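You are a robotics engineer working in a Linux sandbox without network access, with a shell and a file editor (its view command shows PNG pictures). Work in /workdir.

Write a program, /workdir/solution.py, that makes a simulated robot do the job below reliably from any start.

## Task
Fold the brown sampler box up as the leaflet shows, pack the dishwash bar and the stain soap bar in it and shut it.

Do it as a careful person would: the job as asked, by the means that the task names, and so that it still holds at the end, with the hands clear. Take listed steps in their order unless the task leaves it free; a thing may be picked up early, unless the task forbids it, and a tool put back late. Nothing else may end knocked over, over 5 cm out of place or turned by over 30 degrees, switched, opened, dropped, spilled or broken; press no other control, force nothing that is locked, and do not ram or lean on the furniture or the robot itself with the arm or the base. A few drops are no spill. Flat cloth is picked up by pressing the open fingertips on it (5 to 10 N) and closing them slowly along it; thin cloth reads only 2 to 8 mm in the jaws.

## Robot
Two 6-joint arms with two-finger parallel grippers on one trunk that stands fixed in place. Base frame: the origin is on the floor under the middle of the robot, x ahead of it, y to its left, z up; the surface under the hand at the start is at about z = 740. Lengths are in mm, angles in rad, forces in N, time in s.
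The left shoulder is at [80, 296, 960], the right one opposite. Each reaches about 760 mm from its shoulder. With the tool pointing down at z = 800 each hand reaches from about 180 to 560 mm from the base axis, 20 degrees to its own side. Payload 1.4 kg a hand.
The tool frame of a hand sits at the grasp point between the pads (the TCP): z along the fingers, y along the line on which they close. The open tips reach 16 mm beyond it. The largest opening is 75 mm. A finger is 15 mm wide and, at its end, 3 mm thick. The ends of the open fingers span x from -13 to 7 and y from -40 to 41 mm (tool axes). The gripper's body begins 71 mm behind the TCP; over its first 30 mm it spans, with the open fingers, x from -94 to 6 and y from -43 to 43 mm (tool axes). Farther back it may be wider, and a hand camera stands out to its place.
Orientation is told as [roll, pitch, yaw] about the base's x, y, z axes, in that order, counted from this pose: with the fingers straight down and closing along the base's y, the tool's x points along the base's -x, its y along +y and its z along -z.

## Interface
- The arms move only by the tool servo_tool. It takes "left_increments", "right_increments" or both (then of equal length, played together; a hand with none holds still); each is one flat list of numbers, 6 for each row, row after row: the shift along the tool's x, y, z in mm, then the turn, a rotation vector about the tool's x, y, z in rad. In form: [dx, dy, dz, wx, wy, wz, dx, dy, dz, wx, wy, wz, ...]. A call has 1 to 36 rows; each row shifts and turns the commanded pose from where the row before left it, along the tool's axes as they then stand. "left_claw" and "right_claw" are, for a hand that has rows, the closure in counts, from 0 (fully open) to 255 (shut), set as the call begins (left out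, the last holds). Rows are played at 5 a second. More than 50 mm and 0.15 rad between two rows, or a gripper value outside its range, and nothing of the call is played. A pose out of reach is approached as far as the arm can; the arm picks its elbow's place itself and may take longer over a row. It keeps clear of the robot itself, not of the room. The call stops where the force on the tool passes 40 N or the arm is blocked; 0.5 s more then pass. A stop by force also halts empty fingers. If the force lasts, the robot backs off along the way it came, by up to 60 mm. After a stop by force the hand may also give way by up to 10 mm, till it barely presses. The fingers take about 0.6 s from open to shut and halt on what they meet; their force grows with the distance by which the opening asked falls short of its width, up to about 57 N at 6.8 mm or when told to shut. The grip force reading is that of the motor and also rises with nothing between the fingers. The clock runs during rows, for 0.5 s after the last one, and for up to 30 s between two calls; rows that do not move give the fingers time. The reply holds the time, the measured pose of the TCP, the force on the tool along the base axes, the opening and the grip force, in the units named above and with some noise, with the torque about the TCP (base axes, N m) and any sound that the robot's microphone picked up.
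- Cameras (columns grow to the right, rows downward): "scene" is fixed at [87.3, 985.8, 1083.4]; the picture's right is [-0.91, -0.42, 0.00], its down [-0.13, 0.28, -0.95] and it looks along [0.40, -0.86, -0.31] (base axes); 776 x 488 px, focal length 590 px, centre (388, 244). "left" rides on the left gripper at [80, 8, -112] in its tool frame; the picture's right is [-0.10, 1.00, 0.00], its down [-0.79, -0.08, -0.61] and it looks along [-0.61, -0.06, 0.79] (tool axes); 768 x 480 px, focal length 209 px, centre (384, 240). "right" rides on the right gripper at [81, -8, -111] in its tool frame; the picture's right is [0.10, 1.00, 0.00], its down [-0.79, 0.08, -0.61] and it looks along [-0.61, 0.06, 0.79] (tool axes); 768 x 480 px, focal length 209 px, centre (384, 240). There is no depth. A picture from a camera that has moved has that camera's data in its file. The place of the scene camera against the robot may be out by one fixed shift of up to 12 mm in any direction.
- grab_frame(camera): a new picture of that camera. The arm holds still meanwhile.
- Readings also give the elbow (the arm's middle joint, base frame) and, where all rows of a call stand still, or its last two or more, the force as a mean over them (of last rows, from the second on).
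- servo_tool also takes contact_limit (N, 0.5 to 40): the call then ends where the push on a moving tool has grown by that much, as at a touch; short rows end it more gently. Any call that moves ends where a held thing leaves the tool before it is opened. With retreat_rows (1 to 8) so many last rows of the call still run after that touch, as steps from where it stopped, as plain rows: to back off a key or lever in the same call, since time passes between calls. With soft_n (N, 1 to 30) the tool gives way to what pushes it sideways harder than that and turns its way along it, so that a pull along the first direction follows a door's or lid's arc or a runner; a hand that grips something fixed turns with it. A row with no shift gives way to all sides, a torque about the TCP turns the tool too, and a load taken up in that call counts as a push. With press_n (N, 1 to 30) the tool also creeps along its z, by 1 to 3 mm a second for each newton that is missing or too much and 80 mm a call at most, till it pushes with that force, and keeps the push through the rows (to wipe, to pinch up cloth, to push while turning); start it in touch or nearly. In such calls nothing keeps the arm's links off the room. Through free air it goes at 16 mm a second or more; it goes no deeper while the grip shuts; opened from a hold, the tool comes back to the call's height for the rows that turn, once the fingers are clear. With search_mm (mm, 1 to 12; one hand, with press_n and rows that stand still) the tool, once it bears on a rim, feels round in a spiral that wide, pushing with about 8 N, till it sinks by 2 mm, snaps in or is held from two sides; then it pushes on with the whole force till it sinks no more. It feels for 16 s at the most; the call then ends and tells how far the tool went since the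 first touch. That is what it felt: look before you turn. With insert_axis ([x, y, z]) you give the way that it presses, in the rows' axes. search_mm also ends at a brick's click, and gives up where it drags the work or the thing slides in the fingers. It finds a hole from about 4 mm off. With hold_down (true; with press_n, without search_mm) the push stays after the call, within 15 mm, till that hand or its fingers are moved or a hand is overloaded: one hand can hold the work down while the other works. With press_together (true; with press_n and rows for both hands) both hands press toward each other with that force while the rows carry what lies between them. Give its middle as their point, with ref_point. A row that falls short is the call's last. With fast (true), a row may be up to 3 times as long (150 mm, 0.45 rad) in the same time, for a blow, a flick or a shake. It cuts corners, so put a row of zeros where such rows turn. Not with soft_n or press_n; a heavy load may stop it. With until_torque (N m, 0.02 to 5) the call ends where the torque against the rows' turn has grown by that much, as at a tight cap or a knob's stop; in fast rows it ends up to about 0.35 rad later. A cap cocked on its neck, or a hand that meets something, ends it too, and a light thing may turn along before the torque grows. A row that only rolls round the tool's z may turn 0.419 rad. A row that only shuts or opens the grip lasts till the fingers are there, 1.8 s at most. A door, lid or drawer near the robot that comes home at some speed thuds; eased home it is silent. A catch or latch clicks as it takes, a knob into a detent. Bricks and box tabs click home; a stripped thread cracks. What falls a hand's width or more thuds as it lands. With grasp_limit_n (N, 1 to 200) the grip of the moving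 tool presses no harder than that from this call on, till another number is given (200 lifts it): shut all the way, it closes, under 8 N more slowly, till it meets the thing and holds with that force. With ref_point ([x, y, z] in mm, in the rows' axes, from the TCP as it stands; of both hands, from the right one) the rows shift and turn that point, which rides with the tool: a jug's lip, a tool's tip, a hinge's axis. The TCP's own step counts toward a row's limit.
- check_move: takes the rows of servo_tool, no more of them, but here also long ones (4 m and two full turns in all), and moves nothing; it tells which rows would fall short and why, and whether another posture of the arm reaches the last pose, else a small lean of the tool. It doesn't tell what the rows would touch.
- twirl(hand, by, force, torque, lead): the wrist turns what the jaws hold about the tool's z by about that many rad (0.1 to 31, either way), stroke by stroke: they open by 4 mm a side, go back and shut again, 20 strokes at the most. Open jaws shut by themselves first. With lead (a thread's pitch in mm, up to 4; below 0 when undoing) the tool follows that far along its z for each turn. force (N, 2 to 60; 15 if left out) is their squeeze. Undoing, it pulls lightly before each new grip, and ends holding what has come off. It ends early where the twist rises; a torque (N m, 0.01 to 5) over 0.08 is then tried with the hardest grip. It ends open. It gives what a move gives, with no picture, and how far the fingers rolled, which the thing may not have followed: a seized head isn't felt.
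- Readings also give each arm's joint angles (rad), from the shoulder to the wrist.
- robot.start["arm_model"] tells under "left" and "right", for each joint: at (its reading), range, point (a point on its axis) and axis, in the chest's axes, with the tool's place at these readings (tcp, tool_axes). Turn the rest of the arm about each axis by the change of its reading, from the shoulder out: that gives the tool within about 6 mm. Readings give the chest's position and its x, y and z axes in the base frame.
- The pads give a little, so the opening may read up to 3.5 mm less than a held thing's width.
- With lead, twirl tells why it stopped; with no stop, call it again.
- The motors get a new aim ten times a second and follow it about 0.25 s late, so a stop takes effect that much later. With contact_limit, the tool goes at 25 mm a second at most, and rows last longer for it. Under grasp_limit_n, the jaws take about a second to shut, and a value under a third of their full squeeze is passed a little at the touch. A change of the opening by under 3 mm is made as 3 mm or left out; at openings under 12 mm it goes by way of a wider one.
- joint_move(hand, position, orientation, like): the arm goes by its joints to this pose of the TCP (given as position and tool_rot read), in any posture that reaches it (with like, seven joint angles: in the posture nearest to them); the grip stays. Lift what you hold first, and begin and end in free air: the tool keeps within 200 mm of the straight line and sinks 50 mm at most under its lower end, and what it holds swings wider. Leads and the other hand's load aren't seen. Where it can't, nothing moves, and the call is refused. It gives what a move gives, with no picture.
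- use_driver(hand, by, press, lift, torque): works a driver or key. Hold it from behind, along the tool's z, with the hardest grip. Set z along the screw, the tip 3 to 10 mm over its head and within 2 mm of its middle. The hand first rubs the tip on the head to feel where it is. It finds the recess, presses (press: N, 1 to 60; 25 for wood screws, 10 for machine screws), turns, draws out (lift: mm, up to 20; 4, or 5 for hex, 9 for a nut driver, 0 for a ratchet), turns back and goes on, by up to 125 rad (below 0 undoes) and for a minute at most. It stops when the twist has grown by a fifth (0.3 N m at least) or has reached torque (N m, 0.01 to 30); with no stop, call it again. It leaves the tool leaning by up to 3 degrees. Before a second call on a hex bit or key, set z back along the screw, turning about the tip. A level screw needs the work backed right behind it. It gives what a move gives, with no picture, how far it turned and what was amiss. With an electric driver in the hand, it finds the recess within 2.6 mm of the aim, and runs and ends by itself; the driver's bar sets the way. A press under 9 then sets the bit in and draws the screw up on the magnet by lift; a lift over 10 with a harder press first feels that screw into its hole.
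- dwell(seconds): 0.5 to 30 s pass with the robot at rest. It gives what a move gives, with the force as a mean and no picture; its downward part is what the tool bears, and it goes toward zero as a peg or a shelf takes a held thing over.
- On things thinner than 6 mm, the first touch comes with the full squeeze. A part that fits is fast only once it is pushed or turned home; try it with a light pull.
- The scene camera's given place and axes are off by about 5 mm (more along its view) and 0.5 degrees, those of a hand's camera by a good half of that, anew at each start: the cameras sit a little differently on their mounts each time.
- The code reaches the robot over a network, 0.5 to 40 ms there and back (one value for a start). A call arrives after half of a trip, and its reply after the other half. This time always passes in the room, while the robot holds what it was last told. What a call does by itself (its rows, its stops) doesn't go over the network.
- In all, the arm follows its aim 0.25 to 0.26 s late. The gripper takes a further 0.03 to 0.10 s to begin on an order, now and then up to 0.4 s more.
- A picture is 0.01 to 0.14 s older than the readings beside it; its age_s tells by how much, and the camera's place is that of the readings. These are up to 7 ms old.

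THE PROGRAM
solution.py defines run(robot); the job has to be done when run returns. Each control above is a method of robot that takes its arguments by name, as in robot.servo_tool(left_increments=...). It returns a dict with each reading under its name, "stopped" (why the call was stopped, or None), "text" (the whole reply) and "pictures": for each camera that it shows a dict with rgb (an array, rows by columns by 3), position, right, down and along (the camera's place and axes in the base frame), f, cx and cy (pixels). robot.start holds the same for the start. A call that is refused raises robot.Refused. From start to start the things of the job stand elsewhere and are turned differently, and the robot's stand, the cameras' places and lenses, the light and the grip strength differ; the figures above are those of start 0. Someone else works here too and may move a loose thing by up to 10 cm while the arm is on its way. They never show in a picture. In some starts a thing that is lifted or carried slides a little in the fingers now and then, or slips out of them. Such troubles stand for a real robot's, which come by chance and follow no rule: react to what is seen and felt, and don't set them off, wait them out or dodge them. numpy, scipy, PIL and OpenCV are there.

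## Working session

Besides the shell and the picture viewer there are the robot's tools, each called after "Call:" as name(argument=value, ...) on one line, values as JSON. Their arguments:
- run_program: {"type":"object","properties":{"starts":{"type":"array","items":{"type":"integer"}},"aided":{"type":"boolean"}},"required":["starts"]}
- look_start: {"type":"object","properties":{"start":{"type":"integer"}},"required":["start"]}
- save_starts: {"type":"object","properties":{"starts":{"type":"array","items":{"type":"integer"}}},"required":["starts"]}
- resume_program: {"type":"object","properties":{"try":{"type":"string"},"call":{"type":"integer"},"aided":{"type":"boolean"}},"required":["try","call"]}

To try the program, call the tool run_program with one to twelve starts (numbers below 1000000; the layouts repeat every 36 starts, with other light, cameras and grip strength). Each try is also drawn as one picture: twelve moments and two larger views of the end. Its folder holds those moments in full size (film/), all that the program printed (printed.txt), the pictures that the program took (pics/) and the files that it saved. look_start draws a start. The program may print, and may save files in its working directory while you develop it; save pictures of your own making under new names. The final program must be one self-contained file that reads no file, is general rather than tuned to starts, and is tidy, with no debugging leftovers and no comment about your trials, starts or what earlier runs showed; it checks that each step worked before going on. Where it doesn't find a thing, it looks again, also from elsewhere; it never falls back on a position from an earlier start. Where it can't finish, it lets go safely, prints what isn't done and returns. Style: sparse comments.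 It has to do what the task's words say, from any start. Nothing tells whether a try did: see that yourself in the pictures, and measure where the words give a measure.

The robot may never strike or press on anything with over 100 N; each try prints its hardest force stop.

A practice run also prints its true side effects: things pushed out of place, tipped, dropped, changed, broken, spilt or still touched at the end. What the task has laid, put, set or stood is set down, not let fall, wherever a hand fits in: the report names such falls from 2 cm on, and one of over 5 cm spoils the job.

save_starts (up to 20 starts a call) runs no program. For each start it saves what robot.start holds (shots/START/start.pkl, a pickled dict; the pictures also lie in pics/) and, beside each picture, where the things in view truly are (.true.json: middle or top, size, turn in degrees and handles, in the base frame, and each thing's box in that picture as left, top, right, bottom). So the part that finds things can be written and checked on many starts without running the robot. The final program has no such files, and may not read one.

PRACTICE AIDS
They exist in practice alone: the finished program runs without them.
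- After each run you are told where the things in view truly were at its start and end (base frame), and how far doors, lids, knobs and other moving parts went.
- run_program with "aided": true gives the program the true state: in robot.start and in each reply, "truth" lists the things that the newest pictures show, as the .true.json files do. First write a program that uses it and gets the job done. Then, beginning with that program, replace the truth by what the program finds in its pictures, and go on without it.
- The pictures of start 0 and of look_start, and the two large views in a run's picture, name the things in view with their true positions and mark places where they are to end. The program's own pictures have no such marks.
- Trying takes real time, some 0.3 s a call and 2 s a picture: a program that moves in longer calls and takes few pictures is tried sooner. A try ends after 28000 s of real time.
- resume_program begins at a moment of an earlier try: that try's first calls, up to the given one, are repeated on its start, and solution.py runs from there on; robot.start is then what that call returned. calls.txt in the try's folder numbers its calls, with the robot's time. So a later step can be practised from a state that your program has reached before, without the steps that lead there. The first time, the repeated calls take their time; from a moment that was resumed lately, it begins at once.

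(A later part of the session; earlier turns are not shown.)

```bash
cd /workdir && for n in 027 036 037 038 039 040; do echo == $n; sed 's/ tip//; s/\.0,/,/g; s/\.0\]/]/g; s/  */ /g' runs/${n}_start13/out.txt | cut -c1-135 | grep -v "^MARK" | awk -v n=$n 'n=="027"&&NR>24{exit} n=="037"&&NR>8{exit} n=="038"&&NR>30{exit} {print}'; done
```

```text
== 027
unreachable left [504.3 65.5 854.6] 9.5 [ 0.5 1.2 0.5 1.4 1.5 -1. ]
clamp r t289 [ 84.1 -36. 37. ] [7 3 2] w2.0 g60 [412, 57, 742] 2.0 t0 risi=91 ribaea=-11 rifrea=-11 lesi=85 lebaea=-11 lefrea=-11 
bear r t293 [ 84.2 -35.4 36.4] [-7 -5 4] w2.0 g60 [363, 67, 742] 0.0 t0 
ear1 l t299 [10.2 78.8 26.8] [ 0 2 -4] w56.0 g0 [361, 67, 742] 1.0 t0 ribaea=100 
off l t300 [ 39.1 119.8 76.4] [ 1 -1 -3] w56.2 g0 [361, 67, 742] 1.0 t0 ribaea=49 
ear2 l t305 [86.5 47.4 29.4] [-6 2 2] w56.2 g0 [361, 67, 742] 1.0 t0 ribaea=143 
squeeze l t306 [83.8 45.7 29.4] [-8 6 4] w6.8 g60 [361, 65, 741] 1.0 t0 ribaea=172 
off l t308 [78.1 95.6 75.1] [ 0 -1 -2] w56.0 g0 [361, 65, 741] 1.0 t0 ribaea=91 
clamp l t312 [87. 35.9 34.4] [-2 0 0] w2.2 g59 [362, 66, 742] 1.0 t0 
bear l t313 [84.9 36.3 31.9] [-7 3 9] w2.2 g60 [362, 65, 741] 1.0 t0 
unclamp r t316 [ 79.2 -34.9 93.5] [ 0 1 -3] w30.0 g0 [362, 65, 742] 1.0 t0 
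ear1 r t320 [ 4.5 -82.6 26.9] [ 0 -2 -3] w56.0 g0 [362, 65, 741] 1.0 t0 rifrea=95 
off r t321 [ 32.6 -121.4 78.3] [-1 1 -2] w56.0 g0 [362, 65, 741] 1.0 t0 rifrea=46 
ear2 r t326 [ 84.5 -49.7 30.2] [-6 -6 2] w56.0 g0 [362, 65, 741] 1.0 t0 rifrea=144 
squeeze r t327 [ 81.1 -46.5 29.9] [ -9 -11 4] w7.0 g60 [362, 65, 742] 1.0 t0 rifrea=172 
off r t330 [ 75.7 -94.2 77.5] [ 1 1 -3] w56.2 g0 [362, 65, 741] 1.0 t0 rifrea=91 
unclamp l t332 [87. 35.5 88.3] [ 4 -1 -4] w30.0 g0 [355, 64, 741] 0.0 t0 risi=88 
clamp r t336 [-91. -32.9 39.6] [ 0 -1 2] w2.0 g60 [358, 65, 742] 1.0 t0 lesi=89 
bear r t340 [-90.2 -34.8 39.2] [-4 -5 6] w2.0 g59 [381, 69, 742] 0.0 t0 
ear1 l t345 [-8.7 78.9 30. ] [-5 2 2] w56.0 g0 [383, 68, 742] 0.0 t0 lebaea=98 
off l t347 [-23.8 122.1 74.8] [-1 -1 -4] w56.0 g0 [383, 68, 742] 0.0 t0 lebaea=48 
ear2 l t351 [-85.7 49.6 29. ] [ 6 1 -2] w56.2 g0 [383, 68, 742] 0.0 t0 lebaea=142 
squeeze l t353 [-86.6 45.9 29. ] [-5 8 5] w7.0 g61 [383, 66, 742] -1.0 t0 lebaea=172 
off l t355 [-64.8 94.3 77.2] [-1 0 -3] w55.8 g0 [383, 66, 741] -1.0 t0 lebaea=91 
== 036
45.76945636609637
hold l t488 [-34.5 23.6 1.2] [-3 2 17] w0.0 g41 [371, 61, 741] -2.0 t0 inwa=64 wato=6 lebaea=90 ribaea=90 lesi=88 risi=87 lefrea=90 rif
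lift r t491 [-35.3 -91.3 110.1] [-8 -8 -5] w2.2 g60 [372, 60, 742] -1.0 t0 inwa=20 wato=-1 frwa=76 
lifted r t494 [ -30.8 -141.7 139. ] [ 0 2 -4] w30.0 g0 [371, 60, 741] -2.0 t0 inwa=36 wato=1 frwa=36 
upright r t498 [-58. -76.6 75.3] [-4 -4 3] w54.0 g0 [371, 60, 741] -2.0 t0 inwa=46 wato=5 frwa=88 
over r t501 [-55.8 -63.4 46.9] [ 1 -3 6] w54.1 g2 [371, 60, 741] -2.0 t0 inwa=82 wato=12 frwa=90 
v113 r t502 [-54.3 -64.3 38.7] [-5 -7 7] w44.4 g2 [371, 60, 741] -2.0 t0 inwa=106 
STOP stopped in row 3 (right hand): the held thing left the tool; the commanded pose is no
v134 r t503 [-53.7 -68.4 33.3] [4 1 2] w32.3 g2 [371, 60, 741] -2.0 t0 inwa=127 wato=10 
v155 r t504 [-55. -71.5 28.7] [-4 -7 10] w21.8 g7 [371, 60, 741] -2.0 t0 inwa=130 wato=25 
STOP stopped in row 3 (right hand): the held thing left the tool; the commanded pose is no
deep r t506 [-56.2 -72.7 22.2] [6 5 1] w20.6 g2 [371, 59, 742] -2.0 t0 inwa=125 wato=38 
 [ 90.3 37.7 125.1] corner [ 45.9 -82.7 100.1] []
squeeze r t507 [-58.4 -78.5 19. ] [-5 -5 7] w8.2 g58 [371, 58, 742] -2.0 t0 inwa=122 wato=58 
 [ 90.5 57.5 121.9] corner [ 46.7 -78. 93.6] []
ease r t508 [-58. -79.3 18.6] [-3 -4 10] w9.0 g11 [371, 58, 741] -2.0 t0 inwa=120 wato=59 
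 [ 90.4 59.3 120.2] corner [ 52.6 -79.1 84.7] []
th16 r t509 [-58.1 -79.3 17.2] [-2 -4 14] w9.0 g12 [371, 58, 741] -2.0 t0 
 [ 90.4 59.9 119.6] corner [ 55.8 -78.6 77.4] []
th19 r t510 [-58.1 -79.9 16.3] [-4 -4 12] w9.0 g11 [371, 58, 741] -2.0 t0 
 [ 90.4 60.2 119.3] corner [ 58.9 -79.2 70.2] []
th22 r t511 [-57.8 -80.3 16.8] [-8 -4 18] w8.9 g10 [375, 60, 742] -1.0 t0 inwa=118 wato=61 
 [ 90.4 61.3 118.3] corner [ 60.3 -80.6 68.2] []
th25 r t512 [-56.7 -80.5 18.6] [-10 -1 25] w9.2 g12 [376, 59, 744] 0.0 t2 inwa=111 wato=69 
 [ 90.4 68.7 111.3] corner [ 62.7 -81.2 67. ] []
loose r t513 [-59.6 -80.5 19.4] [ 0 1 22] w14.2 g0 [377, 61, 742] 0.0 t0 inwa=98 wato=81 
 [90.4 80.9 98.4] corner [ 60.8 -82. 65.4] ['heard: click, click']
off r t516 [-58.1 -84.2 87.2] [ 0 1 -2] w30.1 g0 [378, 64, 741] 0.0 t0 
 [89.6 80.9 98.3] corner [ 61.6 -86.3 134.8] []
end l t518 [-36.1 138.8 112.5] [ 0 0 -3] w0.0 g41 [378, 64, 741] 0.0 t0 
== 037
wall r t523 [ 3.1 -79.3 32.7] [1 1 1] w8.8 g39 [378, 67, 742] 0.0 t0 wato=81 lefrea=90 inwa=100 frwa=90 lesi=89 lebaea=90 rifrea=90 rib
pitched r t528 [ 2.1 -84.3 35.6] [ 4 1 -2] w8.8 g39 [352, 19, 767] -1.0 t17 bawa=-2 
back l t535 [ -0.3 66.6 233.3] [2 0 1] w0.0 g41 [357, 33, 744] 1.0 t0 bawa=86 li=11 lifl=3 
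rest l t540 [ 8.8 363.1 130.9] [6 3 0] w0.0 g41 [357, 33, 743] 1.0 t1 bawa=30 li=-0 
moved r t542 [ 1.5 -78.2 36. ] [1 0 2] w8.8 g39 [343, 38, 743] 4.0 t1 
pinch wingR 0>10 set 9.5 [1. 1.]
pinch wingR 10>44 set 22.9 [-4. -3.]
under l t587 [ 95.6 233.1 6.2] [ 7 -1 -2] w58.1 g1 [340, 37, 742] 5.0 t1 bawa=1 riliwi=23 
== 038
moved r t584 [ 2.7 -78.9 36.4] [-3 -3 2] w8.8 g38 [340, 37, 744] 5.0 t1 wato=79 inwa=101 frwa=90 riliwi=23 lefrea=90 risi=89 lesi=89 ri
under l t588 [ 97.5 233.4 6.4] [-2 1 -1] w58.0 g0 [340, 37, 743] 5.0 t1 bawa=2 
bite l t590 [ 89. 237.4 25.7] [ 0 -4 31] w2.2 g60 [336, 34, 744] 6.0 t1 riliwi=76 
risen l t591 [ 86.9 235. 30.8] [ 7 -3 7] w2.2 g61 [337, 35, 743] 6.0 t1 riliwi=81 
bent l t592 [ 84. 234.9 31.1] [ 4 -2 7] w2.2 g60 [336, 35, 743] 6.0 t1 riliwi=89 
felt [ 83.5 232.3 0. ]
bent l t595 [ 65.2 233.2 23.9] [0 0 4] w2.2 g61 [337, 38, 743] 6.0 t1 riliwi=130 
pinned l t597 [ 49.9 230.5 24.3] [ 2 1 -2] w48.6 g1 [335, 36, 743] 7.0 t1 riliwi=115 
f145 l t598 [ 41. 232.6 13.5] [-1 0 10] w39.6 g1 [335, 36, 743] 7.0 t1 riliwi=137 
f161 l t599 [ 39.6 233.2 8.9] [ 0 -1 7] w30.6 g0 [336, 36, 743] 7.0 t1 riliwi=152 
f178 l t600 [ 42.8 234.3 3.6] [ 0 -2 15] w24.7 g1 [335, 35, 743] 8.0 t1 riliwi=172 
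off l t611 [ 54.1 227.3 70.5] [ 0 0 -3] w74.5 g0 [340, 39, 742] 5.0 t1 riliwi=102 
moved r t613 [ 3.6 -80. 36. ] [ 0 -1 2] w8.8 g39 [373, 34, 743] -3.0 t1 
pinch wingL 0>43 set 16.4 [1. 0.]
under l t635 [-99.2 233.8 6.2] [ 0 0 -2] w54.8 g0 [374, 34, 742] -3.0 t0 leliwi=16 
bite l t636 [-116. 233.8 10.8] [-6 -4 23] w17.0 g60 [381, 34, 742] -5.0 t1 bawa=-0 leliwi=28 
risen l t638 [-89.3 233.4 37.6] [-4 -1 4] w2.0 g60 [382, 34, 742] -5.0 t1 leliwi=79 
bent l t639 [-85.5 233.4 38.2] [-2 -1 6] w2.0 g60 [382, 34, 742] -5.0 t1 leliwi=87 
felt [-85.3 228.8 0. ]
bent l t641 [-58.3 231.8 32.1] [-6 -1 6] w2.0 g60 [380, 37, 742] -4.0 t1 leliwi=131 
pinned l t643 [-44.8 231.6 23.8] [ 0 -1 3] w49.3 g1 [381, 35, 742] -5.0 t0 leliwi=119 
f145 l t644 [-39.1 230.3 15.7] [ 6 -2 8] w39.4 g0 [381, 35, 742] -5.0 t0 leliwi=134 
f161 l t645 [-44.9 229.9 10.7] [ 3 -2 6] w30.2 g0 [381, 35, 742] -6.0 t0 leliwi=149 
f178 l t646 [-43.2 230.1 4.4] [ 0 -1 10] w25.4 g2 [381, 35, 742] -6.0 t0 leliwi=172 
off l t658 [-45.7 230.6 64.1] [ 1 -1 -4] w75.0 g0 [378, 36, 742] -4.0 t0 wato=77 inwa=103 leliwi=102 
pinch flap 1>15 set 14.7 [2. 0.]
pinch flap 15>54 set 24.0 [-1. -4.]
under l t701 [ -1.9 308.4 8.2] [ 5 4 -1] w51.8 g1 [364, 31, 742] 0.0 t0 riliwi=83 lifl=24 
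bite l t702 [ -1.9 299.4 10.6] [-6 -6 4] w2.2 g60 [362, 41, 743] 0.0 t1 wato=76 inwa=105 lifl=72 
risen l t704 [ -0.6 295.2 25.3] [ 6 3 -3] w2.0 g60 [363, 37, 741] 0.0 t0 
== 039
pinch flap 1>42 set 19.1 [ 1. -2.]
under l t684 [-39.2 312.1 8.5] [ 4 5 -3] w50.8 g1 [372, 30, 742] 0.0 t0 wato=77 inwa=103 frwa=90 rifrea=90 lefrea=90 leliwi=102 risi=89
bite l t685 [-46. 306.3 24.5] [ 3 3 32] w2.3 g60 [372, 25, 742] 0.0 t0 lifl=67 
risen l t687 [-39.9 302.6 31.1] [3 3 2] w2.2 g60 [372, 25, 742] 0.0 t0 lifl=74 
bent l t688 [-38.8 295. 32.8] [3 1 1] w2.2 g60 [372, 26, 742] 0.0 t0 lifl=88 
bent l t691 [-38.3 272.6 25.8] [-6 4 3] w2.2 g60 [373, 27, 742] 0.0 t0 lifl=134 
bent l t701 [-34.7 293.9 33. ] [ 4 2 -1] w2.2 g61 [373, 33, 742] 1.0 t0 lifl=92 
unreachable left [333.4 190.4 962. ] 21.1 [0.6 0.5 1.3 1.5 2. 0.6]
lifted l t707 [-38.5 170.3 209.3] [-5 4 4] w2.2 g60 [375, 28, 742] -1.0 t0 li=8 lifl=60 
unreachable left [333.4 190.4 962. ] 21.1 [0.6 0.5 1.3 1.5 2. 0.6]
rest l t711 [-26.5 261.1 143.5] [ 1 0 -3] w40.1 g0 [369, 32, 743] 1.0 t1 wato=75 inwa=105 li=-1 lifl=79 
bar r t720 [ -51.1 -283.6 2.5] [ 0 0 14] w51.7 g25 [370, 32, 741] 1.0 t0 bawa=7 lebaea=90 
put r t728 [33.4 -2.5 8.6] [-4 -3 2] w58.7 g0 [370, 32, 741] 1.0 t0 
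[404, 27, 752]
bar r t739 [ 71.6 -301.6 2.3] [-5 -1 6] w51.7 g22 [370, 32, 741] 1.0 t0 
put r t749 [-36.3 -2.3 7.4] [1 0 1] w58.7 g0 [370, 32, 741] 1.0 t0 
[336, 28, 752]
packed r t750 [-32.6 2.8 107.5] [ 1 1 -3] w58.7 g0 [370, 32, 741] 1.0 t0 
stop r t755 [ -1.1 -86.4 37.5] [-5 -2 3] w0.0 g46 [370, 32, 741] 1.0 t0 
back l t763 [ -7.2 85. 189.3] [-6 2 -1] w0.0 g45 [371, 28, 741] 0.0 t0 li=8 bawa=84 
lid28 l t764 [ -7.8 29.6 171.4] [-6 4 0] w0.0 g45 [371, 28, 741] 0.0 t0 li=25 bawa=90 
lid44 l t765 [ -8.4 1.8 147.7] [-7 4 1] w0.0 g45 [371, 29, 741] 0.0 t0 li=42 
lid60 l t766 [ -6.9 -15.6 121.2] [-7 4 0] w0.0 g45 [371, 29, 741] 0.0 t0 li=58 
lid68 l t769 [ -3.3 -21.2 104.5] [1 0 3] w0.0 g45 [371, 30, 741] 0.0 t0 li=66 
tuck r t771 [ -0.6 -71.4 87.1] [ 1 -2 3] w0.0 g46 [371, 30, 741] 0.0 t0 lifl=98 
lid76 l t773 [ -1.8 -24.9 96. ] [ 3 4 16] w0.0 g45 [371, 30, 741] 0.0 t0 li=70 
away r t774 [ 4.2 -131.2 137.8] [ 1 0 -3] w0.0 g46 [371, 29, 741] 0.0 t0 
STOP stopped in row 4 (left hand): the force on the tool passed its limit at 47 N (the rea
shut l t775 [ -2.2 -24.5 94.8] [ 1 3 11] w0.0 g0 [370, 26, 741] 0.0 t0 wato=87 inwa=93 
[]
end l t782 [ -2.4 -23.4 176. ] [-3 1 -3] w0.0 g0 [370, 26, 741] 0.0 t0 li=38 lifl=80 
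{'wall top': 86.6, 'inner wall': 92.7, 'front wall': 89.5, 'right front ear': 89.6, 'left front ear': 89.6, 'left lid wing': 101.5, 'li
== 040
lid66 l t769 [ -2.8 -20.5 106.6] [-3 3 3] w0.0 g46 [371, 30, 741] 0.0 t0 wato=74 frwa=90 inwa=105 li=65 rifrea=90 lifl=79 lefrea=90 lel
tuck r t772 [ -1.3 -65.4 87.1] [-6 -5 3] w0.0 g46 [371, 30, 741] 0.0 t0 lifl=106 
lid75 l t773 [ -2.2 -25.2 91. ] [0 0 4] w0.0 g45 [371, 30, 741] 0.0 t0 li=75 
lid75 r t773 [ -0.2 -68. 74. ] [-1 -2 3] w0.0 g45 [371, 30, 741] 0.0 t0 
away r t774 [ 4.1 -133.6 139.3] [ 0 2 -4] w0.0 g46 [371, 30, 741] 0.0 t0 lifl=97 
shut l t775 [ -1.2 -24.5 75.2] [-4 3 3] w0.0 g45 [371, 30, 741] 0.0 t0 li=85 lifl=93 bawa=87 
[]
shut l t776 [ -1.5 -25.1 67.7] [0 1 4] w0.0 g45 [371, 30, 741] 0.0 t0 li=88 lifl=91 
[]
shut l t777 [ -1.2 -25.2 60.1] [0 0 4] w0.0 g45 [371, 30, 741] 0.0 t0 li=92 lifl=87 
[]
end l t784 [ -1.6 -25.7 147.5] [ 2 0 -2] w0.0 g45 [371, 30, 741] 0.0 t0 
{'wall top': 73.8, 'front wall': 89.8, 'inner wall': 105.2, 'lid': 92.4, 'right front ear': 89.6, 'lid flap': 87.5, 'left front ear': 8
```

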